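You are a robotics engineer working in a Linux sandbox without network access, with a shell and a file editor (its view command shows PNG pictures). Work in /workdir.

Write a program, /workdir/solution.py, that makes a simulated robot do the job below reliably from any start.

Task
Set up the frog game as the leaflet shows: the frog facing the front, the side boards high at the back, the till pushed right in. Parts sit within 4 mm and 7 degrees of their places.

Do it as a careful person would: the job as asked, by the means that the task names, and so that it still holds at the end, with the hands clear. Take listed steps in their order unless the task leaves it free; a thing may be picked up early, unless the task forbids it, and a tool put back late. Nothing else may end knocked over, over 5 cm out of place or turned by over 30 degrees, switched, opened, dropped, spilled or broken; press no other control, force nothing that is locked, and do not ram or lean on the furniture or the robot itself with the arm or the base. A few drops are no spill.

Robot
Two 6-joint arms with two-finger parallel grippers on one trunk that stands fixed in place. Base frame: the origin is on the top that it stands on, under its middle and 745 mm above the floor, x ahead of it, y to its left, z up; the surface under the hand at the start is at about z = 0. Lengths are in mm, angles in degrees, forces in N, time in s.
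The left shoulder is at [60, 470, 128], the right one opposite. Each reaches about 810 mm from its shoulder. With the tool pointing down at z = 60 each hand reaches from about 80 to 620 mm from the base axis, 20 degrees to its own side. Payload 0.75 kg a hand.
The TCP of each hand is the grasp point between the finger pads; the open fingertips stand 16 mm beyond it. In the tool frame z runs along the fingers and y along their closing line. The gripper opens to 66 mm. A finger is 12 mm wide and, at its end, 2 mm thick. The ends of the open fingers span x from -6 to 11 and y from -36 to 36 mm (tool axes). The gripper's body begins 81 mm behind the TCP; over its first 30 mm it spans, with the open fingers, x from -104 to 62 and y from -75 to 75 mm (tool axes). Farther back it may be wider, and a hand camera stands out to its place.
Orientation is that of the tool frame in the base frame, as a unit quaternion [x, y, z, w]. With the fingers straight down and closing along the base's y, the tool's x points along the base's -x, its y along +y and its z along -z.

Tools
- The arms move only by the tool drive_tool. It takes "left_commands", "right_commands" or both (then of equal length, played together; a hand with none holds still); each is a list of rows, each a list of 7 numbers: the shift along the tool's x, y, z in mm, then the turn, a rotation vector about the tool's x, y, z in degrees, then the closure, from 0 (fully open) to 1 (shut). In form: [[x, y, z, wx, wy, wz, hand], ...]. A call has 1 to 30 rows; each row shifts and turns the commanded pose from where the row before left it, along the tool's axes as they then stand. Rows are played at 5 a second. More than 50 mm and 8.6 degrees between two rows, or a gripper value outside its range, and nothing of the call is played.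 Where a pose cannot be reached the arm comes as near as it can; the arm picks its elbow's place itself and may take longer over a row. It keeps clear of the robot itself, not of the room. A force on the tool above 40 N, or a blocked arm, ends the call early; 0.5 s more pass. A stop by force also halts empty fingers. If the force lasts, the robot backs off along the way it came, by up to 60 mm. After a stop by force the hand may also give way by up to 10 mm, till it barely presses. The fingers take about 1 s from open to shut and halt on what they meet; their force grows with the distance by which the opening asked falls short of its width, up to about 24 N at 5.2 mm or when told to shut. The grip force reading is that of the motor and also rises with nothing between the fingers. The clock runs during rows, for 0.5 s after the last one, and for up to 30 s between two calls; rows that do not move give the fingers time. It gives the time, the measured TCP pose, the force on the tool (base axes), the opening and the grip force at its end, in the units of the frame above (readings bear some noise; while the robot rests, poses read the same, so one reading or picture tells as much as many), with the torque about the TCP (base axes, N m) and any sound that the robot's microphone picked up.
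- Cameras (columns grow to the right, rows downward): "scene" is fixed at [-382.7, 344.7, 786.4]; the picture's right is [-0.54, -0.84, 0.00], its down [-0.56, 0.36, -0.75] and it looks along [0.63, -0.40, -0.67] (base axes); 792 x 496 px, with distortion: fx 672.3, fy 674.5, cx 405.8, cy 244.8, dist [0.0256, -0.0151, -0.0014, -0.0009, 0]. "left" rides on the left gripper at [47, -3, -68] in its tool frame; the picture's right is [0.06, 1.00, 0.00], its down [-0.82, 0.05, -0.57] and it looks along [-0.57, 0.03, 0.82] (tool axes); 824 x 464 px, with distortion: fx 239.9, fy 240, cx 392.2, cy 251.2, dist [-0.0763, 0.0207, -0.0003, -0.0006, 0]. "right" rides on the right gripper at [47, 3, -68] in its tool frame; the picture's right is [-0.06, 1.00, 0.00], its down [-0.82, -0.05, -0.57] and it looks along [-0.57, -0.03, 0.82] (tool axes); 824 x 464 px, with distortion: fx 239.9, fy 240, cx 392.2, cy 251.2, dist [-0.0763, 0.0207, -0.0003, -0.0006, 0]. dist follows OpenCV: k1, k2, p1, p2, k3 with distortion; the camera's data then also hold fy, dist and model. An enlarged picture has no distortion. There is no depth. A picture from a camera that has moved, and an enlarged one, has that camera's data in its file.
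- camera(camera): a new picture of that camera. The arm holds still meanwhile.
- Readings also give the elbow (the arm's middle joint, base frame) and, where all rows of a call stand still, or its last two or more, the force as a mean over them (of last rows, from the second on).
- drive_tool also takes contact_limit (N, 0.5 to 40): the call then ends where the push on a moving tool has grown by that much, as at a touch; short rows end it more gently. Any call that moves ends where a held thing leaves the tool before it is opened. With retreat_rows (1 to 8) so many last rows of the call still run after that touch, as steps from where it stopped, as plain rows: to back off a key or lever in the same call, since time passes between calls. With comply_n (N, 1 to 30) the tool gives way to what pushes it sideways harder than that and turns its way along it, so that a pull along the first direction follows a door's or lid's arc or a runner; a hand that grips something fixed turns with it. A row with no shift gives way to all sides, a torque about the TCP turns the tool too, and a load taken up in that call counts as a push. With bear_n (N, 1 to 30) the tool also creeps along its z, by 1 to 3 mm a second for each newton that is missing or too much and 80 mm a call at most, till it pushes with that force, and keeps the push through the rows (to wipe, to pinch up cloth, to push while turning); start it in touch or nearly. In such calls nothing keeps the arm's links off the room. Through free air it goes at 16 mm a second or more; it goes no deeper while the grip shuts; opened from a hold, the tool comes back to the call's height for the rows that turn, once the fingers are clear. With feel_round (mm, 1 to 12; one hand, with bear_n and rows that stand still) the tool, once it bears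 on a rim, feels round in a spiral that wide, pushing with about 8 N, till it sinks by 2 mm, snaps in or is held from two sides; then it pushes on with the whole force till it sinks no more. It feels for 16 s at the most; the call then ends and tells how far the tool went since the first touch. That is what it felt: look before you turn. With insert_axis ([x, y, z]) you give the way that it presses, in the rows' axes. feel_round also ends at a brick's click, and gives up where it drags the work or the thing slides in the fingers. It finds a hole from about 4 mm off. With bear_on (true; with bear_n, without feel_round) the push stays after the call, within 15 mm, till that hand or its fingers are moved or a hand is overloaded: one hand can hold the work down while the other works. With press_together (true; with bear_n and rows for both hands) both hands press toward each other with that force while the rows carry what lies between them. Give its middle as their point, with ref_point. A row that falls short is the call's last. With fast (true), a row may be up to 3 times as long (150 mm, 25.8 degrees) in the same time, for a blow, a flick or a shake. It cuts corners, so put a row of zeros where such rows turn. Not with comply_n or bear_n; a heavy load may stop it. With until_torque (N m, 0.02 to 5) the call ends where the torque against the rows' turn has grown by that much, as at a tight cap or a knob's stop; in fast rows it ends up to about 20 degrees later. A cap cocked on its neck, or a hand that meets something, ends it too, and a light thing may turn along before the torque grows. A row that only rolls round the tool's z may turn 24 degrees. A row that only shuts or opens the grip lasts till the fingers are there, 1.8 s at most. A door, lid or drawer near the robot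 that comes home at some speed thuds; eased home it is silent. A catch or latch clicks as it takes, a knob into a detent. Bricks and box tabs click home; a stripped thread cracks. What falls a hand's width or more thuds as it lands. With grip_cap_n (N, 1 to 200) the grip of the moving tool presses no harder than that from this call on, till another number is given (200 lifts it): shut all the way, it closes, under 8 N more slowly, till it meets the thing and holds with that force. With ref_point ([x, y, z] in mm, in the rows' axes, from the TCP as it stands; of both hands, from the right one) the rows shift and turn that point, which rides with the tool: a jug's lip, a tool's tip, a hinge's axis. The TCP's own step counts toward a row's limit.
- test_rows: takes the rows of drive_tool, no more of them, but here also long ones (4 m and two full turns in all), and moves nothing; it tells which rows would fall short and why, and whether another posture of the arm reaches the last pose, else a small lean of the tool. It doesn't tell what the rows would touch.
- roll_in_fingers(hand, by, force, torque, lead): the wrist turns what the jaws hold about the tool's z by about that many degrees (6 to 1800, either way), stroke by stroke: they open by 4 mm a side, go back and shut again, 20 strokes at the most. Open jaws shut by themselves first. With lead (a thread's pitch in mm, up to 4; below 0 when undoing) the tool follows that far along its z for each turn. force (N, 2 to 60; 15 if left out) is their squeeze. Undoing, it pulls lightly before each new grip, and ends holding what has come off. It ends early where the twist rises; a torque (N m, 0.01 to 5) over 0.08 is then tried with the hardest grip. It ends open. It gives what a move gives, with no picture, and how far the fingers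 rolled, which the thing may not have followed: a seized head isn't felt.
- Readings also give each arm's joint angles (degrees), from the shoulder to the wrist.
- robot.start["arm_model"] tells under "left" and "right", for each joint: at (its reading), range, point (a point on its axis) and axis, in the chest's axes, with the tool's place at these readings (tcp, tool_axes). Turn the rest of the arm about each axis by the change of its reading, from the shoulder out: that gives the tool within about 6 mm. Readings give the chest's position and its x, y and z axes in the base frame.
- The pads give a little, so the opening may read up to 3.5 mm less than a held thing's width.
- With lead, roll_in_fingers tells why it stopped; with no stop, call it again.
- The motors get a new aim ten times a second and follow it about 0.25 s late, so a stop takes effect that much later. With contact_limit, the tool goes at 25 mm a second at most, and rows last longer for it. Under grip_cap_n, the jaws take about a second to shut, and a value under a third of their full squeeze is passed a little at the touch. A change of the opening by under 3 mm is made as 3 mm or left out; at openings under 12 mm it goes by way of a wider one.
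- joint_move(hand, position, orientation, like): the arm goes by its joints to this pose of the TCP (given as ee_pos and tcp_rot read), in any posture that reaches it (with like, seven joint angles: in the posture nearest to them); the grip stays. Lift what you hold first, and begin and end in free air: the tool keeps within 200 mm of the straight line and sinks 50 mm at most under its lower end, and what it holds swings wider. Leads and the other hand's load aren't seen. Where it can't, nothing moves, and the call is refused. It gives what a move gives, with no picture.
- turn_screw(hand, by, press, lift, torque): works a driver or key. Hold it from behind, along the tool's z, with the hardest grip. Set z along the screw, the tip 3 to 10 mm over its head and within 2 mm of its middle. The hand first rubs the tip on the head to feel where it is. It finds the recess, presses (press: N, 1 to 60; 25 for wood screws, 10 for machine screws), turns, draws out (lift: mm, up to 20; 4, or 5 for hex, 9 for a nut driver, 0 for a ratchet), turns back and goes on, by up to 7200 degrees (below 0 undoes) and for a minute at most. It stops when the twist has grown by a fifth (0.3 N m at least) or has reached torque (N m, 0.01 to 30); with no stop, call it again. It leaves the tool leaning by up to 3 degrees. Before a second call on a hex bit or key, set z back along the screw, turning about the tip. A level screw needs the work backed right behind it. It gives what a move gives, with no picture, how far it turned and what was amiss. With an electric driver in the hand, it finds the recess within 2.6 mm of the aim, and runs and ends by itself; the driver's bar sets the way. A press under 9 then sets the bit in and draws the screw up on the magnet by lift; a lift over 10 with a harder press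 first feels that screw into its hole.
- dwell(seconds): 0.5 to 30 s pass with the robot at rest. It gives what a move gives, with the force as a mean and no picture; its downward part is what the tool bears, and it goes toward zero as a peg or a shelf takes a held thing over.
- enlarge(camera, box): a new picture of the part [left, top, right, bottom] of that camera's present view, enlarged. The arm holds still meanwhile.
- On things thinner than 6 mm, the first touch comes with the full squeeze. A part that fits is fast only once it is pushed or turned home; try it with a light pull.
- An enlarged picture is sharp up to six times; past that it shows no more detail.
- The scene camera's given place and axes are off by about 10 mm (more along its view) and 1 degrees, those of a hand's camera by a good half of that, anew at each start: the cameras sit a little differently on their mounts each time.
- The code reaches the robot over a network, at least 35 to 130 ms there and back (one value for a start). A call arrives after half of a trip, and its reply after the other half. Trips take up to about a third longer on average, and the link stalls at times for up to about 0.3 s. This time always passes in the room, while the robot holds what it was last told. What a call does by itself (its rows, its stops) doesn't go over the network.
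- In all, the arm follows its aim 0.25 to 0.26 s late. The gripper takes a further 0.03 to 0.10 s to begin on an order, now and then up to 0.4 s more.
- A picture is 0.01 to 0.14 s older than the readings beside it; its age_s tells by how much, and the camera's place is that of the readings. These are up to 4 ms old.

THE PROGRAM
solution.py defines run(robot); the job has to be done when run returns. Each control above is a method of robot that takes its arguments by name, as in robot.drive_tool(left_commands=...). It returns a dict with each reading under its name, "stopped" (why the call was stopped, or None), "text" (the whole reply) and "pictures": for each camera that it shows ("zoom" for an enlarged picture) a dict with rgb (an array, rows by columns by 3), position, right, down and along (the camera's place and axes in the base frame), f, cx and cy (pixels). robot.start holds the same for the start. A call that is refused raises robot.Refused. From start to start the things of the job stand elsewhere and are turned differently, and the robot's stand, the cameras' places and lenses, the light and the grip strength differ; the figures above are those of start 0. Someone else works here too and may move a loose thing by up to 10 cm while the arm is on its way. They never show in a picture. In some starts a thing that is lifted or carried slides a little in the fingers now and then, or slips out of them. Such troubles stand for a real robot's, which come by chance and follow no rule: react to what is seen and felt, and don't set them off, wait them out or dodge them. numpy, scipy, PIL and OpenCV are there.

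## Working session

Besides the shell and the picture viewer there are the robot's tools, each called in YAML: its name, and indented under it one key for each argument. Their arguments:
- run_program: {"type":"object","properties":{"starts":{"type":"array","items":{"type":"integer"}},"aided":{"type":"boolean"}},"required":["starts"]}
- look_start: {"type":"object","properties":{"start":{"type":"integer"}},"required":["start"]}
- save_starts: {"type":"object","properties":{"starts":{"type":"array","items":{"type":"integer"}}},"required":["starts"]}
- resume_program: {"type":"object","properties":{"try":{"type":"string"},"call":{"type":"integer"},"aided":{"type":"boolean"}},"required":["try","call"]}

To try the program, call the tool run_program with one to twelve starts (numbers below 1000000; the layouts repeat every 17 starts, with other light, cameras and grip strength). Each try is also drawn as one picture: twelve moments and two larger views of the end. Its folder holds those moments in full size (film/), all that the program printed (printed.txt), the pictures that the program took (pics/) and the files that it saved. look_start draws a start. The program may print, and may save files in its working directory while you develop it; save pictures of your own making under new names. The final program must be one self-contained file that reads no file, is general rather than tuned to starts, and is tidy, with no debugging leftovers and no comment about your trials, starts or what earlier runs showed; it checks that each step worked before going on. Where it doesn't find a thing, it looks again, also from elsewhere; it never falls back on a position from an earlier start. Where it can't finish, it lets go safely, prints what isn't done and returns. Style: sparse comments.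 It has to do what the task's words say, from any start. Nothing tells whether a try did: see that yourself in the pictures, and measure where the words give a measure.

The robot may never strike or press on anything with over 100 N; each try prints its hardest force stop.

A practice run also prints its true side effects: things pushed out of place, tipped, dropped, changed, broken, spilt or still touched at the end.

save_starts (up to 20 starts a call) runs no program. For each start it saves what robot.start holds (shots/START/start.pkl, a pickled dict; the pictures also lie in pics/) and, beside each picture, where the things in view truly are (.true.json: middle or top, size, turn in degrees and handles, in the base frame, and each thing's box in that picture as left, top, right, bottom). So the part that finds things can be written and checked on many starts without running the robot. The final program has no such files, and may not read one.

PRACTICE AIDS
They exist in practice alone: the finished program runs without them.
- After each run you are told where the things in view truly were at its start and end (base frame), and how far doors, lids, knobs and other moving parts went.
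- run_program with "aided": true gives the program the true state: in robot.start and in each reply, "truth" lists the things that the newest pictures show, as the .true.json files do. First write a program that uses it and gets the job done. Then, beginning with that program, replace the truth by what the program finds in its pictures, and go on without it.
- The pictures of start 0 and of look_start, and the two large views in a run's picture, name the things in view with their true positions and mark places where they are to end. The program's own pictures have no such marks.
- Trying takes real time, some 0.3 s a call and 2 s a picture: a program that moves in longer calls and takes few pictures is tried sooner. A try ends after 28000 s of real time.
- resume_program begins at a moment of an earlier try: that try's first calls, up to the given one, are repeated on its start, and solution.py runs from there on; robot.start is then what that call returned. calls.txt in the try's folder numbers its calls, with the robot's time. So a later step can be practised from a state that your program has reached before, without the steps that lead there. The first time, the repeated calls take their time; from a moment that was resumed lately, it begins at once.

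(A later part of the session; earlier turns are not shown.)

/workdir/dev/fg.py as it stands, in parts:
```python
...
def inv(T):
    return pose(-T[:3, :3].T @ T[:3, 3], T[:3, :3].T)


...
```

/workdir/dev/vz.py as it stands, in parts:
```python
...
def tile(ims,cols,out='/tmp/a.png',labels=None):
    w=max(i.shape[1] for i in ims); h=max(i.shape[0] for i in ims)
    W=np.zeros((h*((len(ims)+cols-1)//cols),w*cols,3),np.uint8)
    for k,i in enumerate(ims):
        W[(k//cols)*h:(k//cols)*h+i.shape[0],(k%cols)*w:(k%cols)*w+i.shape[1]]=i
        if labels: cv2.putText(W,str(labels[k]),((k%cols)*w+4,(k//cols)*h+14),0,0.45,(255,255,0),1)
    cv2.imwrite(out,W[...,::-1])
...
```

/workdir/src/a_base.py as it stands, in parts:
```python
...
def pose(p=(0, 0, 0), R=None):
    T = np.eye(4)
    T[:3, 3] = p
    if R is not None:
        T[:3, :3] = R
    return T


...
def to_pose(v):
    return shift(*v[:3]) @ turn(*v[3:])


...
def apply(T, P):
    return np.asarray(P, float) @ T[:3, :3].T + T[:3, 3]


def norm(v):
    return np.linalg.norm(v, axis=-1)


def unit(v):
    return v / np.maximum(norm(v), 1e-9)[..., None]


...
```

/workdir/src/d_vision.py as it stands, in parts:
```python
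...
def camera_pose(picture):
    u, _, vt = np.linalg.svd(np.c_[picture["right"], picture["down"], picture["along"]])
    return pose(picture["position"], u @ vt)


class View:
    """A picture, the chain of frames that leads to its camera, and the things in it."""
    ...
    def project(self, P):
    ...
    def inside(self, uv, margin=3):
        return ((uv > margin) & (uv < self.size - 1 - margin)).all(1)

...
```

```bash
cd /workdir; cat dev/geo.py dev/ex.py dev/vz.py; cat solution.py; ls runs
```

```text
from vz import *
from scipy.spatial import cKDTree
def zooms(s): return sorted(glob.glob(f'/workdir/runs/005_start{s}/pics/*zoom.png'))
def truth(s): return eval(open(f'/workdir/runs/005_start{s}/printed.txt').readline())
def scene_gain(s):
    return None
def optimise(build,par,free,views,chains,reach=4,iters=4,sig=3.0,most=900):
    """views' things[0] is the model being shaped."""
    par=dict(par)
    for it in range(iters):
        M=build(**par)
        for v in views: v.things[0]=(M,)+v.things[0][1:]
        for v in views: fit([v],(reach,reach*0.7))
        Ms=[]
        for k in free:
            m=build(**{**par,k:par[k]+0.1}); Ms.append((m,cKDTree(np.c_[m.edges[:,:3],np.abs(m.edges[:,3:6]),(m.edges[:,6:9]+m.edges[:,9:12])])))
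        t0=cKDTree(M.edges[:,:3])
        H=np.eye(len(free))/sig**2; g=np.zeros(len(free)); ms=[]
        for v in views:
            chain=v.things[0][1]
            P,n,tg,w=v.match(M,chain,reach,most)
            if len(P)<10: continue
            T=v.relative(chain); Q=apply(T,P); uv=v.project(Q); miss=((tg-uv)*n).sum(1)
            grad=np.stack([((v.project(Q+d)-uv)*n).sum(1) for d in np.eye(3)*0.01],1)*100@T[:3,:3]
            E=M.edges[t0.query(P)[1]]; key=np.c_[E[:,:3],np.abs(E[:,3:6]),E[:,6:9]+E[:,9:12]]
            Jp=[]
            for m,tr in Ms:
                e=m.edges[tr.query(key)[1]]; d=e[:,:3]-P; d-=(d*e[:,3:6]).sum(1)[:,None]*e[:,3:6]
                d[norm(d)>0.4]=0
                Jp.append((d*grad).sum(1)/0.1)
            Jp=np.array(Jp).T; Jx=np.c_[grad,np.radians(np.cross(P,grad))]
            w=w/(1+(miss/(0.4*reach))**2)**2
            f=chain[-1]; sg=f.sigma if f.sigma is not None else np.full(6,100.)
            A=Jx.T@(Jx*w[:,None])+np.diag(sg**-2.); B=Jp.T@(Jx*w[:,None]); gx=Jx.T@(w*miss)+(to_vec(inv(f.T)@f.prior)/sg**2 if f.sigma is not None else 0)
            H+=Jp.T@(Jp*w[:,None])-B@np.linalg.solve(A,B.T); g+=Jp.T@(w*miss)-B@np.linalg.solve(A,gx); ms.append(np.mean((np.abs(miss)<1.2)&(w>0.1)))
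        st=np.linalg.solve(H,g); sd=np.sqrt(np.diag(np.linalg.inv(H)))
        for k,s in zip(free,st): par[k]+=float(np.clip(s*1.3,-2,2))
    print(' '.join(f'{k}={par[k]:.2f}({s:.2f})' for k,s in zip(free,sd)),'met',np.round(ms,2))
    M=build(**par)
    for v in views: v.things[0]=(M,)+v.things[0][1:]; fit([v],(reach,2))
    return par
def channel(at,flip,z0,z1,gap,wall,depth,back):
    s=[]
    for sg in (-1,1):
        s.append(slab([(sg*gap,z0),(sg*(gap+wall),z0),(sg*(gap+wall),z1),(sg*(gap+1.5),z1),(sg*gap,z1-3)],0,(0,-depth)))
    s.append(box((0,back),(-gap-wall,gap+wall),(z0,z1)))
    return [Solid(apply(flat(*at,flip),p),BRASS) for p in s]
def cab(TH=8,HR=16.8,HX=85,HY=45,HF=-60,PX=20,PY=35,P1=56,P2=114,PF=-60,PR=3,PH=9,PT=11,BX=119.5,BY=100,SX=130,S0=-89,S1=86,gap=4,wall=4,depth=8.5,back=3,HB=34,HS=34,HFr=34,FX=19,FT=4,FW=8,FG=4,FB=22,FH=34,TOP=62,WI=54,WO=60,WS=132,FL=6,detail=True):
    S=[Solid(box((-140,140),(-110,110),(TOP-TH,TOP)),GREEN)]
    if detail:
        for x,y in [(-PX,PY),(PX,PY),(-P1,PF),(P1,PF),(-P2,PF),(P2,PF)]:
            S.append(Solid(lathe((x,y),2,[(TOP,PR),(TOP+PH,PR),(TOP+PT,1.5)],12),BRASS))
        for sg in (-1,1):
            S+=channel((sg*BX,BY),90-sg*90,TOP,TOP+HB,gap,wall,depth,back)
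            S+=channel((sg*SX,S1),90,TOP,TOP+HS,gap,wall,depth,back)
            S+=channel((sg*SX,S0),-90,TOP,TOP+HFr,gap,wall,depth,back)
            S.append(Solid(box((sg*FX,sg*(FX+FT)),(PF-FW,PF+FW),(TOP,TOP+FB)),BRASS))
            for t in (-1,1):
                S.append(Solid(slab([(PF+t*FG,TOP+FB),(PF+t*FW,TOP+FB),(PF+t*FW,TOP+FH),(PF+t*(FG+1.5),TOP+FH),(PF+t*FG,TOP+FH-3)],0,(sg*FX,sg*(FX+FT))),BRASS))
            S.append(Solid(box((sg*WI,sg*WO),(-110,100),(FL,TOP-TH)),BROWN,creases=True))
            S.append(Solid(box((sg*WS,sg*140),(-110,110),(0,TOP-TH)),BROWN,creases=True))
        S.append(Solid(box((-140,140),(-110,110),(0,FL)),BROWN,creases=True))
    return Model(S,[(x,y,HR,TOP,GREEN) for x,y in [(-HX,HY),(HX,HY),(-HX,HF),(0,HF),(HX,HF)]])
def defaults(f):
    import inspect
    return {k:p.default for k,p in inspect.signature(f).parameters.items()}
def scene_cam(s):
    T=truth(s)[0]; C=flat(*T['centre'][:2],T['yaw']); p=loadpic(zooms(s)[0]); M=cab(detail=False); best=None
    for dx in (-20,0,20):
        for dy in (-20,0,20):
            cam=Frame(camera_pose(p),(12,1)); cam.T=shift(dx,dy,0)@cam.T
            r=fit([View(p,[cam]).add(M,[Frame(C)])],(50,30,20,12,6,3,2))[M]
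            if best is None or r[0]>best[0]: best=(r[0],cam.T)
    return best[1],C,best[0]
def rod(a,b,r): return np.vstack([egg(a,(r,r,r)),egg(b,(r,r,r))])
def frog(W=27,D=27,D0=27,H=12,HX=20,HY=0,HR=3.6,by=7,bz=26,ba=16,bb=20,bc=14,bl=0,hx=18,hy=16,hz=19,ha=7,hb=11,hc=7,uy=-15,uz=46,ua=17,ub=16,uc=4,ul=-20,ly=-17,lz=32,la=17,lb=16,lc=3,ll=10,ex=9,ey=-12,ez=52,er=5,my=-15,mz=38,ma=13,mb=12,mc=7):
    S=[Solid(box((-W,W),(-D0,D),(0,H)),BRASS,creases=True),Solid(egg((0,by,bz),(ba,bb,bc),bl*3),BRASS),Solid(egg((0,uy,uz),(ua,ub,uc),ul),BRASS),Solid(egg((0,ly,lz),(la,lb,lc),ll),BRASS),Solid(egg((0,my,mz),(ma,mb,mc)),BROWN)]
    for s in (-1,1):
        S+=[Solid(egg((s*hx,hy,hz),(ha,hb,hc)),BRASS),Solid(egg((s*ex,ey,ez),(er,er,er)),BRASS),Solid(rod((s*12,-10,26),(s*15,-18,13),3),BRASS,seen=False)]
    return Model(S,[(s*HX,HY,HR,H,BRASS) for s in (-1,1)])
def wheel(L=29,r=3,W=16,R=19,t=1.5,Z=14.5):
    S=[Solid(lathe((0,Z),0,[(-L,r),(L,r)]),STEEL)]
    for a in (45,135): S.append(Solid(apply(shift(z=Z)@turn(x=a),box((-W,W),(-R,R),(-t,t))),BRASS))
    return Model(S)
def bridge(X=29,RO=8,RI=4.2,RH=8,A=23,t=3,ZC=15.5,W=9,B=23):
    S=[]
    a=np.linspace(0,np.pi,11)
    ring=lambda ra,rb: np.vstack([[ra,0],np.c_[ra*np.cos(a),ZC+rb*np.sin(a)],[-ra,0]])
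    o,i=ring(A,B),ring(A-t,B-t)
    for k in range(len(o)-1): S.append(Solid(slab([o[k],o[k+1],i[k+1],i[k]],1,(-W,W)),STEEL))
    for s in (-1,1): S.append(Solid(lathe((s*X,0),2,[(0,RO),(RH,RO)],20),STEEL,creases=True))
    return Model(S,[(s*X,0,RI,RH,STEEL) for s in (-1,1)])
def till(W=48,L=84,H=36,t=4,FW=58,FT=8,FH=42,F0=0,KR=8,K0=18,K1=28,KS=4.5,KZ=21):
    S=[Solid(box((-FW,FW),(-FT,0),(F0,FH)),RED),Solid(box((-W,W),(0,L),(0,t)),WOOD),Solid(lathe((0,KZ),1,[(-K0,KR),(-K1,KR)],16),BRASS),Solid(lathe((0,KZ),1,[(-FT,KS),(-K0,KS)]),BRASS)]
    for xs,ys in (((-W,t-W),(0,L)),((W-t,W),(0,L)),((-W,W),(0,t)),((-W,W),(L-t,L))): S.append(Solid(box(xs,ys,(0,H)),WOOD))
    return Model(S)
def backb(W=118,T=3,h0=75,h1=92,h2=104,h3=112,h4=115,x1=97,x2=68,x3=35):
    half=[(W,0),(W,h0),(x1,h1),(x2,h2),(x3,h3),(0,h4)]
    return Model([Solid(slab(half+[(-x,z) for x,z in half],1,(-T,T)),CREAM)])
def sideb(W=86,T=3,h0=36,h1=75,x1=56,h2=75):
    return Model([Solid(slab([(-W,0),(W,0),(W,h2),(x1,h1),(-W,h0)],1,(-T,T)),RED)])
def part_views(name,M,off,starts=(1,4,6,8,10,15),lim=0.45):
    cams=pickle.load(open('/tmp/cab.pkl','rb'))[0]; V=[]
    for s in starts:
        ts=[t for t in truth(s) if not any(k in t['name'] for k in ('leaflet','tin','rest'))]
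        for t,z in zip(ts,zooms(s)):
            if name not in t['name']: continue
            T=flat(*t['centre'][:2],t['yaw'],t['foot_top_z'][0])@off; p=loadpic(z); best=None
            for dx in (-3,0,3):
                for dy in (-3,0,3):
                    f=Frame(T,(4,4,1.5,0.3,0.3,1)); f.T=shift(dx,dy,0)@T; v=View(p,[Frame(cams[s][0])]).add(M,[f]); r=fit([v],(14,8,5,3))[M][0]
                    if best is None or r>best[0]: best=(r,v)
            print(s,round(best[0],2),end='; ')
            if best[0]>lim: V.append(best[1])
    return V
import numpy as np, pickle, os, sys
from scipy.spatial.transform import Rotation as Rot
np.set_printoptions(suppress=True,precision=2,linewidth=200)
def pose(r,h):
    return np.array(r[h+'_ee_pos'],float), Rot.from_quat(r[h+'_tcp_rot']).as_matrix()
def Rz(a): return Rot.from_euler('z',a,degrees=True).as_matrix()
def down(yaw,pitch=0,roll=0):
    return Rz(yaw)@Rot.from_euler('y',pitch,degrees=True).as_matrix()@Rot.from_euler('x',roll,degrees=True).as_matrix()@np.diag([-1.,1,-1])
class X:
    def __init__(s,robot):
        s.robot=robot; s.r=robot.start
        s.cmd={h:pose(robot.start,h) for h in ('left','right')}
        s.grip={'left':0,'right':0}; s.log=[]; s.shots=[]
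    def rep(s,h,tag=''):
        r=s.r; p,R=pose(r,h)
        print(tag,h,'t',r['t'],'p',p,'err',np.round(p-s.cmd[h][0],1),np.round(Rot.from_matrix(R@s.cmd[h][1].T).as_rotvec(degrees=True),2),'F',r[h+'_contact_force'],'w',r[h+'_width'],r['stopped'])
    def rows(s,h,p,R,step=30):
        p0,R0=s.cmd[h]; p=np.array(p,float)
        w=Rot.from_matrix(R0.T@R).as_rotvec(degrees=True)
        n=int(max(1,np.ceil(np.linalg.norm(p-p0)/step),np.ceil(np.linalg.norm(w)/8)))
        rows=[]; Rk=R0
        for k in range(n):
            rows.append(list(Rk.T@(p-p0)/n)+list(w/n)+[s.grip[h]])
            Rk=Rk@Rot.from_rotvec(w/n,degrees=True).as_matrix()
        s.cmd[h]=(p,R)
        return rows
    def play(s,h,rows,quiet=False,**kw):
        s.r=s.robot.drive_tool(**{h+'_commands':[[float(x) for x in r] for r in rows]},**kw)
        s.log.append((h,s.cmd[h],{k:v for k,v in s.r.items() if k!='pictures'}))
        if not quiet: s.rep(h)
        if s.r['stopped']: print(s.r['text'].split('\nt:')[0][:400])
    def go(s,h,p,R,extra=1,step=30,quiet=False,**kw):
        s.play(h,s.rows(h,p,R,step)+[[0]*6+[s.grip[h]]]*extra,quiet,**kw)
    def shot(s,h,boxes=(),tag=''):
        r=s.robot.camera(camera=h); s.shots.append((tag,h,r['pictures'][h],{k:v for k,v in s.r.items() if k!='pictures'},r.get('truth')))
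        for b in boxes:
            z=s.robot.enlarge(camera=h,box=b); s.shots.append((tag+'z',h,z['pictures']['zoom'],None,None))
        return r
    def save(s):
        pickle.dump({'log':s.log,'shots':s.shots,'start':s.robot.start},open('data.pkl','wb'))
import sys,json,pickle,glob; sys.path.insert(0,'/workdir/dev')
from fg import *
import fg
np.set_printoptions(suppress=True,precision=2,linewidth=220)
def loadpic(path):
    p=json.load(open(path[:-4]+'.json')); p['rgb']=cv2.imread(path)[...,::-1].copy(); return p
def draw(v,scale=2,crop=None,allm=True,gain=1.0,most=1500):
    im=np.clip(v.rgb*gain,0,255).astype(np.uint8)
    x0=y0=0
    if crop is not None:
        x0,y0,x1,y1=[int(a) for a in crop]; x0=max(x0,0); y0=max(y0,0); im=im[y0:y1,x0:x1]
    im=cv2.resize(im,None,fx=scale,fy=scale,interpolation=cv2.INTER_CUBIC)
    for model,chain,fitted in v.things:
        if not (fitted or allm) or len(model.edges)==0: continue
        P,n,c,cr=v.outline(model,chain,most)
        if not len(P): continue
        uv=(v.project(apply(v.relative(chain),P))-[x0,y0]+0.5)*scale-0.5
        for u,k in zip(uv,cr):
            cv2.circle(im,(int(round(u[0]*16)),int(round(u[1]*16))),10,(0,255,255) if k else ((255,0,255) if fitted else (80,160,255)),-1,cv2.LINE_AA,4)
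    return im
def around(v,model,chain,m=12):
    uv=v.project(apply(v.relative(chain),model.points)); return np.r_[np.maximum(uv.min(0)-m,0),np.minimum(uv.max(0)+m,v.size)]
def tile(ims,cols,out='/tmp/a.png',labels=None):
    w=max(i.shape[1] for i in ims); h=max(i.shape[0] for i in ims)
    W=np.zeros((h*((len(ims)+cols-1)//cols),w*cols,3),np.uint8)
    for k,i in enumerate(ims):
        W[(k//cols)*h:(k//cols)*h+i.shape[0],(k%cols)*w:(k%cols)*w+i.shape[1]]=i
        if labels: cv2.putText(W,str(labels[k]),((k%cols)*w+4,(k//cols)*h+14),0,0.45,(255,255,0),1)
    cv2.imwrite(out,W[...,::-1])
def fitcrop(v,model,chain,size=520,**kw):
    b=around(v,model,chain); s=size/max(b[2]-b[0],b[3]-b[1],1)
    return draw(v,s,b,**kw)
import sys; sys.path.insert(0,'/workdir/dev')
from ex import *
def run(robot):
    x=X(robot)
    T={t['name']:t for t in robot.start['truth']}
    c=T['frog game cabinet']; Rc=Rz(c['yaw']); pc=np.array([*c['centre'][:2],0]); yw=c['yaw']+90
    W=lambda *p: pc+Rc@np.array(p,float)
    park={'left':[330,380,260],'right':[300,-380,260]}
    x.go('left',park['left'],down(0),quiet=True)
    rng=np.random.default_rng(1)
    for h,s in (('right',1),('left',-1)):
        x.go(h,W(0,-20,200),down(yw,15),quiet=True)
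        for g in (0,0.3,0.6,1,0):
            x.grip[h]=g; x.go(h,*x.cmd[h],extra=5,quiet=True); x.shot(h,tag='grip')
        for P,yaw,pitch in [((0,0,150),0,20),((0,-50,140),0,0),((90*s,-50,140),0,10),((-90*s,-50,140),0,10),((0,60,150),0,20),((0,60,150),45*s,10),((0,60,170),90*s,10),((0,-40,150),90*s,10),((120*s,0,170),60*s,0),((200*s,0,170),60*s,0),((200*s,120,170),80*s,0),((100*s,60,170),0,20),((0,60,170),-45*s,10),((0,80,170),-90*s,10),((0,0,250),0,25)]:
            x.go(h,W(*P),down(yw+yaw,pitch),quiet=True); x.shot(h,tag='kin')
        x.go(h,W(0,0,150),down(yw,10),quiet=True)
        p,R=x.cmd[h]
        for k in range(14):
            x.go(h,p+rng.normal(0,5,3),R@Rz(rng.normal(0,3)),quiet=True); x.shot(h,tag='micro')
        x.go(h,park[h],down(0),quiet=True)
    x.save()
002_start15
003_start15
004_start6
005_start1
005_start10
005_start15
005_start4
005_start6
005_start8
006_start1
006_start8
```

View /workdir/start0/pics/000_scene.png

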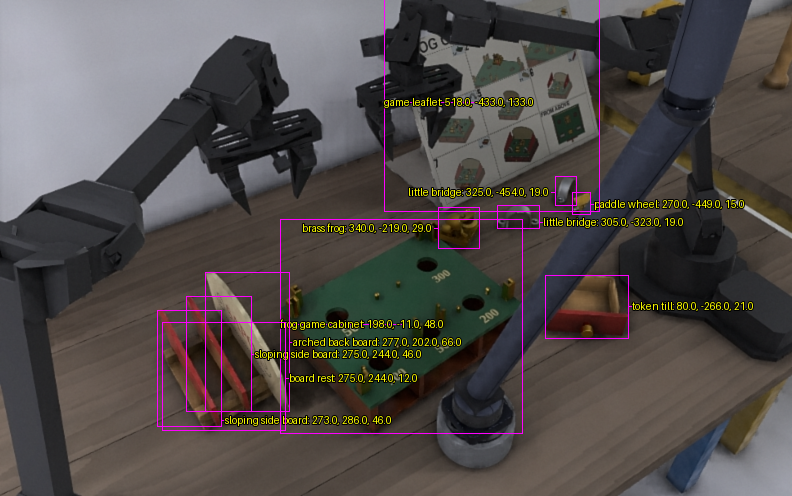

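```bash
cd /workdir; ls start0 start0/pics pics shots/3 runs/006_start1 runs/006_start1/pics | head -80; cat shots/3/pics/000_scene.true.json | head -120
```

```text
pics:

runs/006_start1:
calls.txt
data.pkl
film
film.png
pics
printed.txt
solution.py

runs/006_start1/pics:
000_left.json
000_left.png
000_right.json
000_right.png
000_scene.json
000_scene.png
005_right.json
005_right.png
007_right.json
007_right.png
009_right.json
009_right.png
012_right.json
012_right.png
014_right.json
014_right.png
016_right.json
016_right.png
019_right.json
019_right.png
021_right.json
021_right.png
023_right.json
023_right.png
025_right.json
025_right.png
028_right.json
028_right.png
030_right.json
030_right.png
032_right.json
032_right.png
034_right.json
034_right.png
037_right.json
037_right.png
039_right.json
039_right.png
041_right.json
041_right.png
044_right.json
044_right.png
046_right.json
046_right.png
048_right.json
048_right.png
052_right.json
052_right.png
054_right.json
054_right.png
056_right.json
056_right.png
058_right.json
058_right.png
061_right.json
061_right.png
063_right.json
063_right.png
065_right.json
065_right.png
067_right.json
067_right.png
069_right.json
069_right.png
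072_right.json
072_right.png
074_right.json
074_right.png
{"time_s": 0.0, "things": [{"name": "frog game cabinet", "centre": [214.0, -15.0, 48.0], "size": [280.0, 220.0, 96.0], "yaw": -100.0, "tilt": 0, "foot_top_z": [0.0, 96.0], "box": [309, 210, 481, 359]}, {"name": "arched back board", "centre": [155.0, 226.0, 66.0], "size": [236.0, 6.0, 115.0], "yaw": -18.0, "tilt": 0, "foot_top_z": [9.0, 124.0], "box": [295, 305, 344, 427]}, {"name": "sloping side board", "centre": [181.0, 306.0, 46.0], "size": [172.0, 6.0, 75.0], "yaw": -18.0, "tilt": 0, "foot_top_z": [9.0, 84.0], "box": [257, 332, 293, 430]}, {"name": "little bridge", "centre": [241.0, -326.0, 19.0], "size": [74.0, 18.0, 38.0], "yaw": -74.0, "tilt": 0, "foot_top_z": [0.0, 39.0], "box": [477, 201, 495, 227]}, {"name": "sloping side board", "centre": [168.0, 266.0, 46.0], "size": [172.0, 6.0, 75.0], "yaw": -18.0, "tilt": 0, "foot_top_z": [9.0, 84.0], "box": [278, 325, 315, 421]}, {"name": "little bridge", "centre": [307.0, -379.0, 19.0], "size": [74.0, 18.0, 38.0], "yaw": -118.0, "tilt": 0, "foot_top_z": [0.0, 39.0], "box": [466, 178, 496, 196]}, {"name": "brass frog", "centre": [323.0, -254.0, 29.0], "size": [54.0, 61.0, 57.0], "yaw": -79.0, "tilt": 0, "foot_top_z": [0.0, 57.0], "box": [422, 194, 455, 224]}, {"name": "paddle wheel", "centre": [177.0, -261.0, 15.0], "size": [29.0, 29.0, 58.0], "yaw": -12.0, "tilt": 90, "foot_top_z": [0.0, 29.0], "box": [476, 230, 499, 251]}, {"name": "token till", "centre": [46.0, -265.0, 21.0], "size": [116.0, 112.0, 42.0], "yaw": -118.0, "tilt": 0, "foot_top_z": [0.0, 42.0], "box": [503, 246, 567, 294]}, {"name": "board rest", "centre": [168.0, 266.0, 12.0], "size": [120.0, 150.0, 24.0], "yaw": -108.0, "tilt": 0, "foot_top_z": [0.0, 24.0], "box": [257, 341, 344, 431]}, {"name": "game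 leaflet", "centre": [483.0, -415.0, 133.0], "size": [420.0, 193.0, 265.0], "yaw": -91.0, "tilt": 0, "foot_top_z": [0.0, 265.0], "box": [353, 20, 523, 208]}]}
```

```bash
cd /workdir; cat > /tmp/t1.py <<'E'
import sys; sys.path.insert(0,'/workdir/dev')
from vz import *
d=pickle.load(open('/workdir/runs/006_start1/data.pkl','rb'))
ims=[]
for tag,h,p,r,t in d['shots']:
    if tag=='grip' and h=='right':
        print(r['right_width'],{k:v for k,v in p.items() if k!='rgb'})
        im=(255*(p['rgb']/255.)**0.55).astype(np.uint8)
        ims.append(im)
tile(ims[:4],2)
E
python3 /tmp/t1.py
```

```text
66.0 {'position': array([184.8,  -3.1, 279. ]), 'right': array([-0.18,  0.98, -0.02]), 'down': array([0.92, 0.18, 0.35]), 'along': array([ 0.35,  0.05, -0.94]), 'f': 239.9, 'cx': 392.2, 'cy': 251.2, 'fy': 240.0, 'dist': array([-0.08,  0.02, -0.  , -0.  ,  0.  ]), 'model': 'radial', 'age_s': 0.029}
45.9 {'position': array([184.6,  -3. , 279.3]), 'right': array([-0.18,  0.98, -0.02]), 'down': array([0.92, 0.18, 0.35]), 'along': array([ 0.35,  0.05, -0.94]), 'f': 239.9, 'cx': 392.2, 'cy': 251.2, 'fy': 240.0, 'dist': array([-0.08,  0.02, -0.  , -0.  ,  0.  ]), 'model': 'radial', 'age_s': 0.049}
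26.1 {'position': array([184.9,  -2.8, 278.9]), 'right': array([-0.18,  0.98, -0.02]), 'down': array([0.92, 0.18, 0.35]), 'along': array([ 0.35,  0.05, -0.94]), 'f': 239.9, 'cx': 392.2, 'cy': 251.2, 'fy': 240.0, 'dist': array([-0.08,  0.02, -0.  , -0.  ,  0.  ]), 'model': 'radial', 'age_s': 0.045}
0.0 {'position': array([184.8,  -2.5, 279.5]), 'right': array([-0.18,  0.98, -0.02]), 'down': array([0.92, 0.18, 0.35]), 'along': array([ 0.35,  0.05, -0.94]), 'f': 239.9, 'cx': 392.2, 'cy': 251.2, 'fy': 240.0, 'dist': array([-0.08,  0.02, -0.  , -0.  ,  0.  ]), 'model': 'radial', 'age_s': 0.042}
66.0 {'position': array([185. ,  -2.3, 279.7]), 'right': array([-0.18,  0.98, -0.02]), 'down': array([0.92, 0.18, 0.35]), 'along': array([ 0.35,  0.05, -0.94]), 'f': 239.9, 'cx': 392.2, 'cy': 251.2, 'fy': 240.0, 'dist': array([-0.08,  0.02, -0.  , -0.  ,  0.  ]), 'model': 'radial', 'age_s': 0.039}
```

View /tmp/a.png

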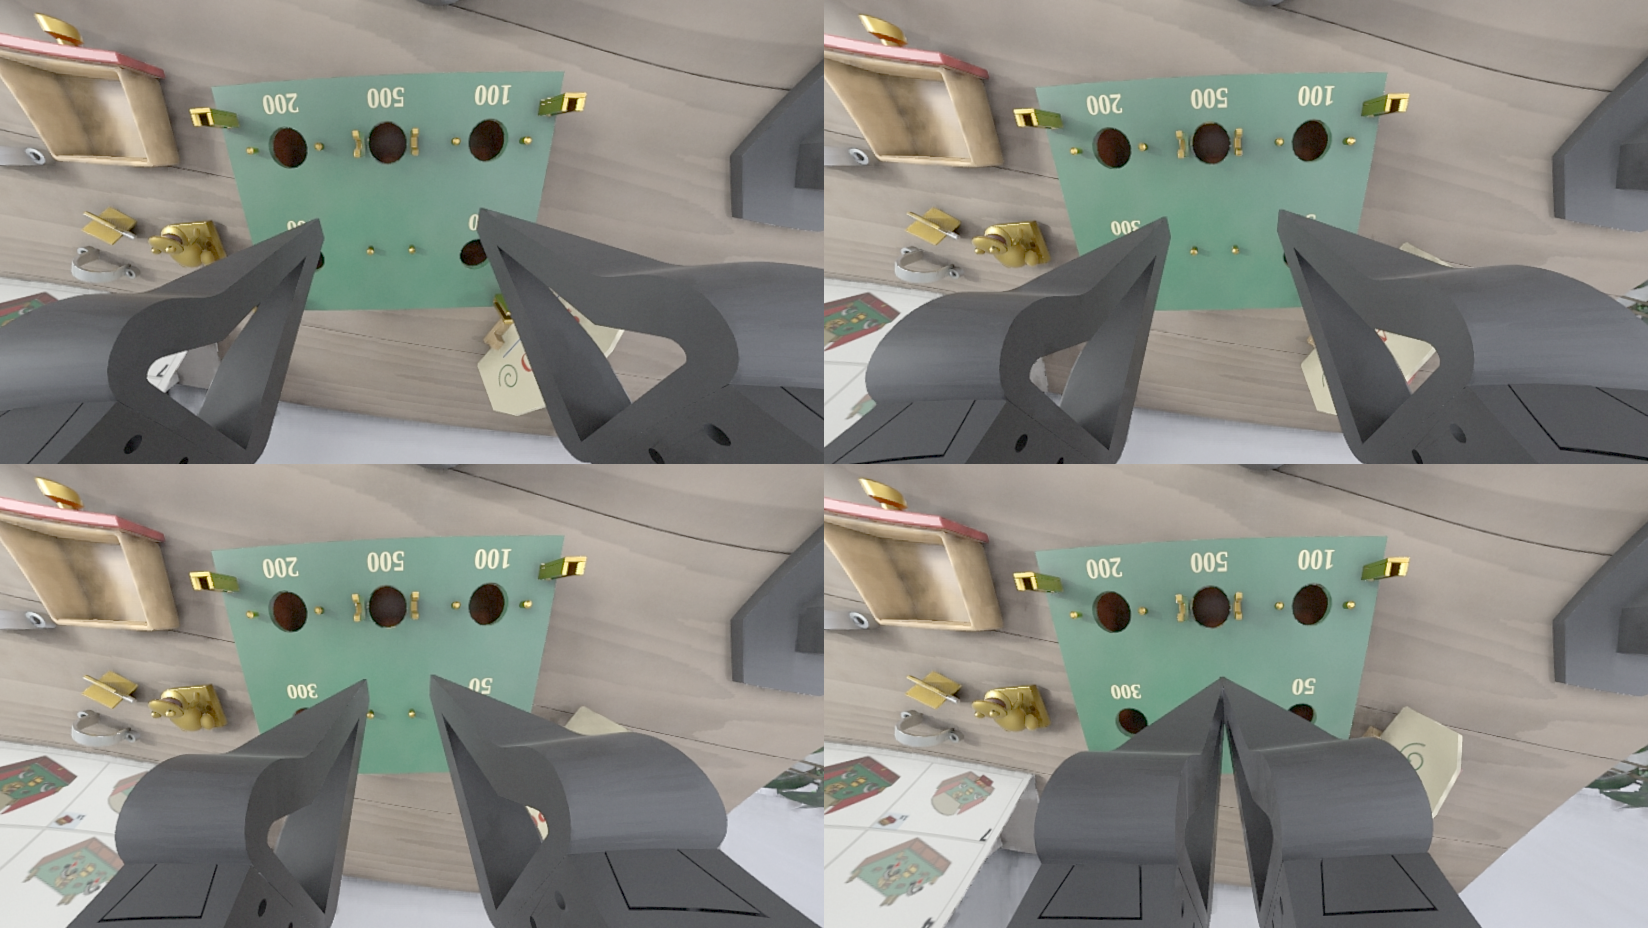

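```bash
cd /workdir; cat > /tmp/t1.py <<'E'
import sys; sys.path.insert(0,'/workdir/dev')
from vz import *
d=pickle.load(open('/workdir/runs/006_start1/data.pkl','rb'))
ims=[]
S=[(p,r) for tag,h,p,r,t in d['shots'] if tag=='grip' and h=='right']
for (p,r),x0 in zip(S,(460,435,410,350)):
    im=(255*(p['rgb']/255.)**0.55).astype(np.uint8)[195:295,x0:x0+100]
    ims.append(cv2.resize(im,None,fx=5,fy=5,interpolation=cv2.INTER_CUBIC))
for (p,r),x0 in zip(S,(240,265)):
    im=(255*(p['rgb']/255.)**0.55).astype(np.uint8)[195:295,x0:x0+100]
    ims.append(cv2.resize(im,None,fx=5,fy=5,interpolation=cv2.INTER_CUBIC))
tile(ims,3)
p,r=S[0]
T=pose(r['right_ee_pos'],Rotation.from_quat(r['right_tcp_rot']).as_matrix())
print(inv(T)@camera_pose(p))
E
python3 /tmp/t1.py
```

```text
[[ -0.06  -0.82  -0.57  47.29]
 [  1.    -0.05  -0.04   3.22]
 [  0.    -0.58   0.82 -68.5 ]
 [  0.     0.     0.     1.  ]]
```

View /tmp/a.png

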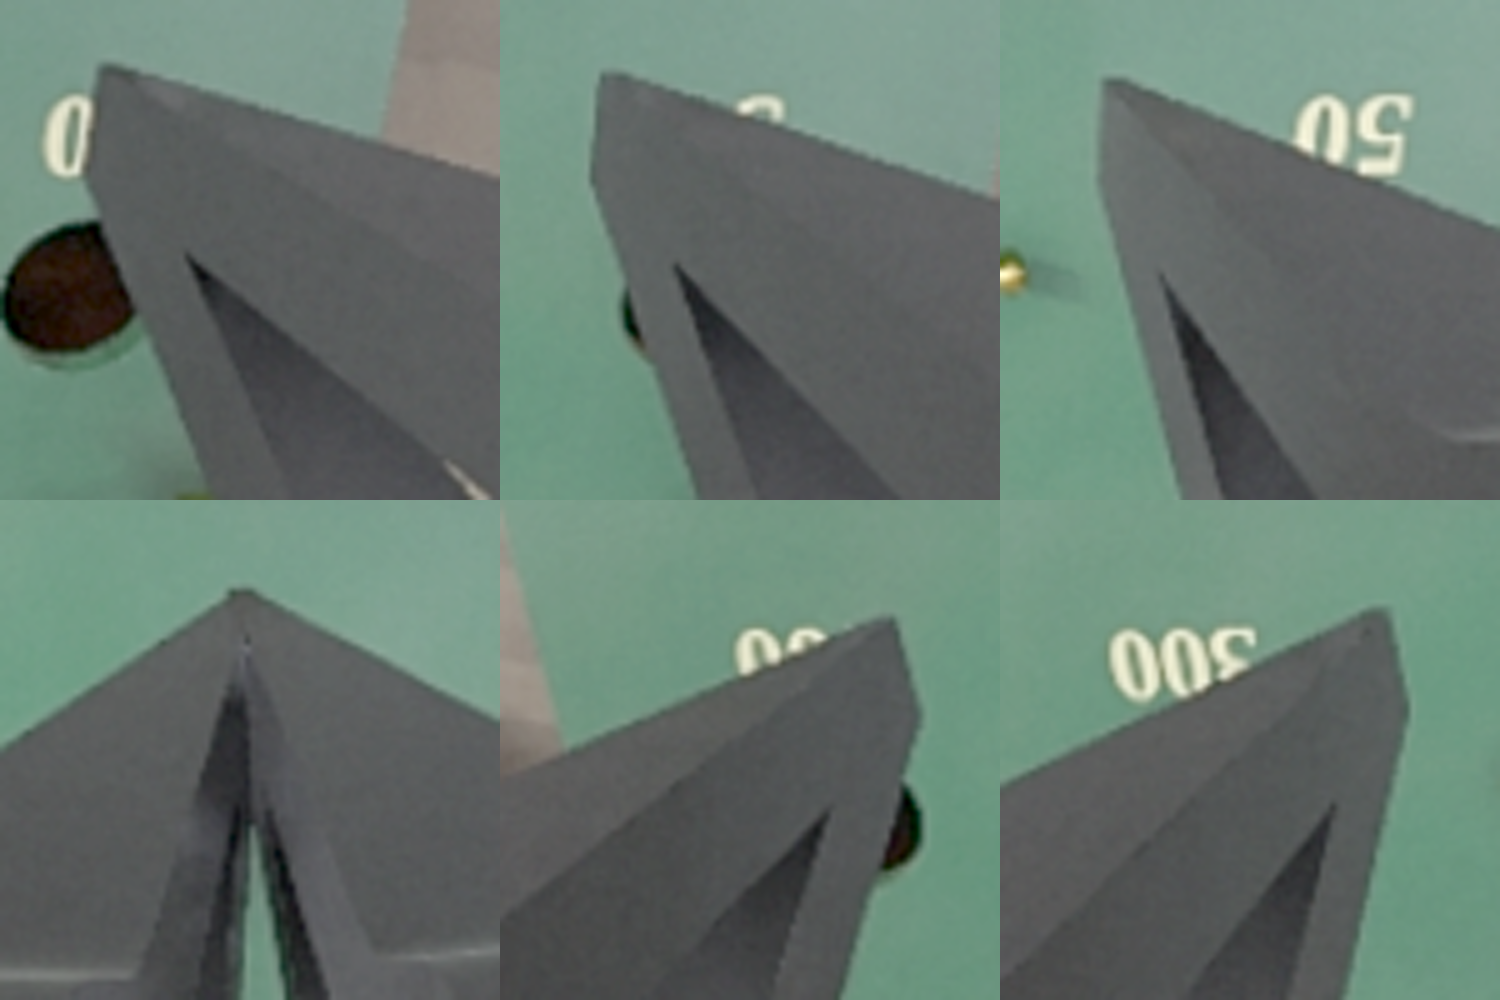

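```bash
cd /workdir; cat > /tmp/t2.py <<'E'
import sys; sys.path.insert(0,'/workdir/dev')
from vz import *
from scipy.optimize import least_squares
# explicit line features: (A,B) 3D endpoints as function of params
def lines(q,w):
    x0,x1,zt,t,xa,xb,g,b,y0=q; L=[]
    for s in (1,-1):
        h=w/2+y0
        L+= [((x1,s*(h+t),zt),(xb,s*(h+b),-45),0.05,0.62),((x0,s*h,zt),(xa,s*(h+g),-45),0.05,0.95),((x0,s*h,zt),(x1,s*h,zt),0.15,0.85)]
    return L
sets=[]
for run in (1,8):
    d=pickle.load(open(f'/workdir/runs/006_start{run}/data.pkl','rb'))
    for hand in ('right','left'):
        S=[(p,r) for tag,h,p,r,t in d['shots'] if tag=='grip' and h==hand][:4]
        p,r=S[0]; E=inv(pose(r[hand+'_ee_pos'],Rotation.from_quat(r[hand+'_tcp_rot']).as_matrix()))@camera_pose(p)
        sets.append((E,[(View(p,[]),r[hand+'_width']) for p,r in S]))
for s in range(17):
    r=pickle.load(open(f'/workdir/shots/{s}/start.pkl','rb'))
    for hand in ('right','left'):
        p=r['pictures'][hand]; E=inv(pose(r[hand+'_ee_pos'],Rotation.from_quat(r[hand+'_tcp_rot']).as_matrix()))@camera_pose(p)
        sets.append((E,[(View(p,[]),r[hand+'_width'])]))
q0=np.array([-6,6,16,1.5,-14,14,0,16,0.])
def pts(q,w):
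    P=[];D=[]
    for a,b,u,v in lines(q,w):
        a=np.array(a,float);b=np.array(b,float); n=30 if v-u>0.75 or u<0.1 else 10
        P.append(a+(b-a)*np.linspace(u,v,n)[:,None]); D.append(np.tile(unit(b-a),(n,1)))
    return np.vstack(P),np.vstack(D)
def matches(q,E,v,w,reach):
    P,D=pts(q,w); T=inv(E); uv=v.project(apply(T,P)); n=unit((v.project(apply(T,P+0.1*D))-uv)[:,::-1]*[1,-1])
    cen=v.project(apply(T,np.c_[0*P[:,0],np.sign(P[:,1])*(w/2+3),np.minimum(P[:,2],5)])); n*=np.sign(((uv-cen)*n).sum(1))[:,None]
    o=np.arange(-reach-3,reach+4); st=cv2.remap(v.rgb,(uv[:,None]+o[:,None]*n[:,None]).astype(np.float32),None,cv2.INTER_LINEAR)
    sl=norm(st[:,2:]-st[:,:-2])[:,1:-1]; inn=st[:,:-4]; out=st[:,4:]; o=o[2:-2]
    sc=sl*(inn.max(2)<95)*(out.max(2)>inn.max(2)+10)*np.exp(-0.3*(o/reach)**2); j=np.clip(sc.argmax(1),1,len(o)-2); i=np.arange(len(j))
    lo,mid,hi=sl[i,j-1],sl[i,j],sl[i,j+1]; f=o[j]+np.clip(0.5*(hi-lo)/np.maximum(2*mid-lo-hi,1e-6),-.5,.5)
    wt=(sc[i,j]>12)*v.inside(uv)*1.0
    if w<1: wt*=np.tile(np.r_[np.ones(30),np.zeros(40)],2)
    return uv+f[:,None]*n,n,wt
def solve(sets,q,X,reach,freeq=True):
    M=[[matches(q,E@to_pose(x),v,w,reach) for v,w in vs] for (E,vs),x in zip(sets,X)]
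    def res1(q,x,E,vs,m):
        T=inv(E@to_pose(x)); return np.concatenate([((tg-v.project(apply(T,pts(q,w)[0])))*n).sum(1)*wt for (v,w),(tg,n,wt) in zip(vs,m)])
    for it in range(3):
        H=np.diag(1/np.array([5,5,.3,2,10,10,2,10,.5])**2); g=H@(q0-q); keep=[]
        for k,((E,vs),m) in enumerate(zip(sets,M)):
            x=X[k]; r=res1(q,x,E,vs,m); w=1/(1+(r/(0.3*reach))**2)**2
            Jx=np.array([(res1(q,x+e*1e-3,E,vs,m)-r)/1e-3 for e in np.eye(6)]).T
            Jq=np.array([(res1(q+e*1e-3,x,E,vs,m)-r)/1e-3 for e in np.eye(9)]).T*freeq
            Pr=np.diag(1/np.array([3,3,4,.6,.6,.6])**2)
            A=Jx.T@(Jx*w[:,None])+Pr; B=Jq.T@(Jx*w[:,None]); gx=-Jx.T@(w*r)-Pr@x
            H+=Jq.T@(Jq*w[:,None])-B@np.linalg.solve(A,B.T); g+=-Jq.T@(w*r)-B@np.linalg.solve(A,gx); keep.append((A,B,gx,np.median(np.abs(r[r!=0]))))
        dq=np.linalg.solve(H,g); q=q+dq
        for k,(A,B,gx,_) in enumerate(keep): X[k]=X[k]+np.linalg.solve(A,gx-B.T@dq)
    print(reach,q,np.sqrt(np.diag(np.linalg.inv(H))),np.median([k[3] for k in keep]))
    return q,keep
X=np.zeros((len(sets),6)); q=q0.copy()
for reach in (40,30,20,15,10,6,4,3,2): q,keep=solve(sets,q,X,reach)
print(np.c_[X,[k[3] for k in keep]]); print(X.mean(0),X.std(0))
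pickle.dump((q,X),open('/tmp/fing.pkl','wb'))
ims=[]
for k,j in ((0,0),(0,2),(1,3),(7,0)):
    E,vs=sets[k]; v,w=vs[j]; im=(255*(v.rgb/255)**0.6).astype(np.uint8)
    for u in v.project(apply(inv(E@to_pose(X[k])),pts(q,w)[0])): cv2.circle(im,tuple(int(round(a)) for a in u),1,(255,0,255),-1)
    ims.append(im)
tile(ims,2)
E
python3 /tmp/t2.py
```

```text
40 [ -1.93   8.96  19.83   0.46 -22.64  15.71   4.39  28.84  -0.72] [0.55 0.55 0.25 0.14 0.55 0.53 0.1  0.21 0.05] 1.0720437599836368
30 [ -2.14   8.38  16.37   0.15 -24.44  20.51   6.24  27.05  -0.25] [0.55 0.55 0.26 0.2  0.57 0.54 0.11 0.33 0.05] 0.3499979337904814
20 [ -2.16   8.11  16.15   0.52 -23.94  21.35   5.9   23.33  -0.14] [0.55 0.55 0.27 0.22 0.58 0.53 0.12 0.38 0.05] 0.16646735537147644
15 [ -1.97   8.28  16.     0.54 -23.94  21.2    5.99  24.19  -0.21] [0.55 0.55 0.27 0.2  0.58 0.53 0.12 0.34 0.05] 0.11887367139257804
10 [ -2.01   8.33  16.     0.45 -23.85  20.87   5.93  25.1   -0.19] [0.55 0.55 0.27 0.21 0.58 0.53 0.12 0.35 0.06] 0.09821749764205925
6 [ -2.06   8.33  15.98   0.35 -23.82  20.71   5.9   25.56  -0.14] [0.55 0.55 0.27 0.22 0.58 0.53 0.13 0.38 0.06] 0.09529826547435158
4 [ -2.14   8.32  15.99   0.15 -23.78  20.6    5.88  26.07  -0.08] [0.55 0.55 0.27 0.24 0.58 0.53 0.13 0.4  0.06] 0.08784556303581126
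3 [ -2.13   8.33  16.02   0.1  -23.9   20.47   5.96  26.61  -0.1 ] [0.55 0.55 0.27 0.26 0.58 0.54 0.13 0.44 0.06] 0.08612286342279092
2 [ -2.13   8.28  16.02   0.24 -23.93  20.42   5.99  26.85  -0.1 ] [0.55 0.55 0.27 0.28 0.58 0.54 0.13 0.48 0.06] 0.08535027551402205
[[ -2.28  -0.59  -5.47  -0.08  -0.52   0.47   0.15]
 [  3.69  -5.32   6.47   0.18   0.71   0.16   0.18]
 [  4.69  -1.91   8.2    0.42  -0.12  -0.01   0.14]
 [ -1.94  -5.83   7.44  -0.43  -0.34   0.43   0.87]
 [ -2.06  -3.93   9.72  -0.23  -0.38   0.18   0.08]
 [  6.     1.14   7.92   0.02   0.68   0.02   0.09]
 [ -2.34  -0.74  -5.11  -0.06  -0.44   0.41   0.06]
 [  4.04  -5.45   6.49   0.13   0.57   0.19   0.07]
 [ -5.23   1.43  -2.77  -0.42  -0.5    0.09   0.06]
 [ -2.18  -0.2   11.05  -0.17   0.51  -0.08   0.1 ]
 [ -1.81   0.91  -0.38  -0.02  -0.2   -0.02   0.07]
 [  0.06   0.97   0.01   0.06  -0.15  -0.15   0.06]
 [  2.04   2.17  -6.18   0.1   -0.09  -0.39   0.06]
 [  0.78   9.26 -12.72  -0.48   0.04   0.29   0.39]
 [ -1.32   3.06  -2.44   0.07   0.04  -0.27   0.09]
 [ -2.54   3.25  -1.27  -0.1    0.    -0.04   0.07]
 [ -3.46  -4.73  -1.31   0.05  -0.68  -0.14   0.06]
 [ -0.01  -1.19  -1.25   0.37   0.37   0.2    0.09]
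 [  1.96   2.76  -7.75  -0.11  -0.12   0.69   0.07]
 [  3.47   2.31   8.32  -0.27  -0.25  -0.86   0.1 ]
 [  4.69  -2.4    7.75   0.28  -0.08   0.03   0.09]
 [ -4.24   0.68   2.24  -0.04   0.54   0.19   0.09]
 [  1.53  -1.21   0.64  -0.05   0.19   0.28   0.09]
 [  9.44   0.24   4.55   0.12   0.42   0.18   0.09]
 [  1.16  -2.83   0.78  -0.04  -0.57   0.45   0.07]
 [ -1.34  -0.79 -17.84  -0.21   0.52   0.54   0.11]
 [  0.85   7.38  -2.88  -0.36   0.04  -0.15   0.07]
 [ -1.13  -1.95  -0.69  -0.06   0.62   0.34   0.08]
 [ -2.22  -2.15  -0.78   0.36   0.13  -0.34   0.08]
 [ -6.15   3.67   1.53   0.07   0.08   0.42   0.07]
 [ -0.47   4.36  -6.87  -0.26  -0.2    0.3    0.07]
 [ -0.29   1.54  -4.7   -0.2    0.32  -0.41   0.06]
 [ -6.07   3.1   -2.89  -0.2   -0.44  -0.33   0.11]
 [ -8.33   3.89  -0.92  -0.11   0.4    0.24   0.07]
 [  3.25  -2.07   1.35  -0.53   0.32   0.47   0.09]
 [  3.67   1.76  -1.77   0.87  -0.08   3.05   0.45]
 [  5.5   -3.32  -0.58   0.4    0.29   0.06   0.11]
 [ -2.19  -3.12  -2.27  -0.15   0.16  -0.59   0.11]]
[-0.02  0.11 -0.12 -0.03  0.05  0.16] [3.73 3.37 6.06 0.28 0.38 0.58]
```

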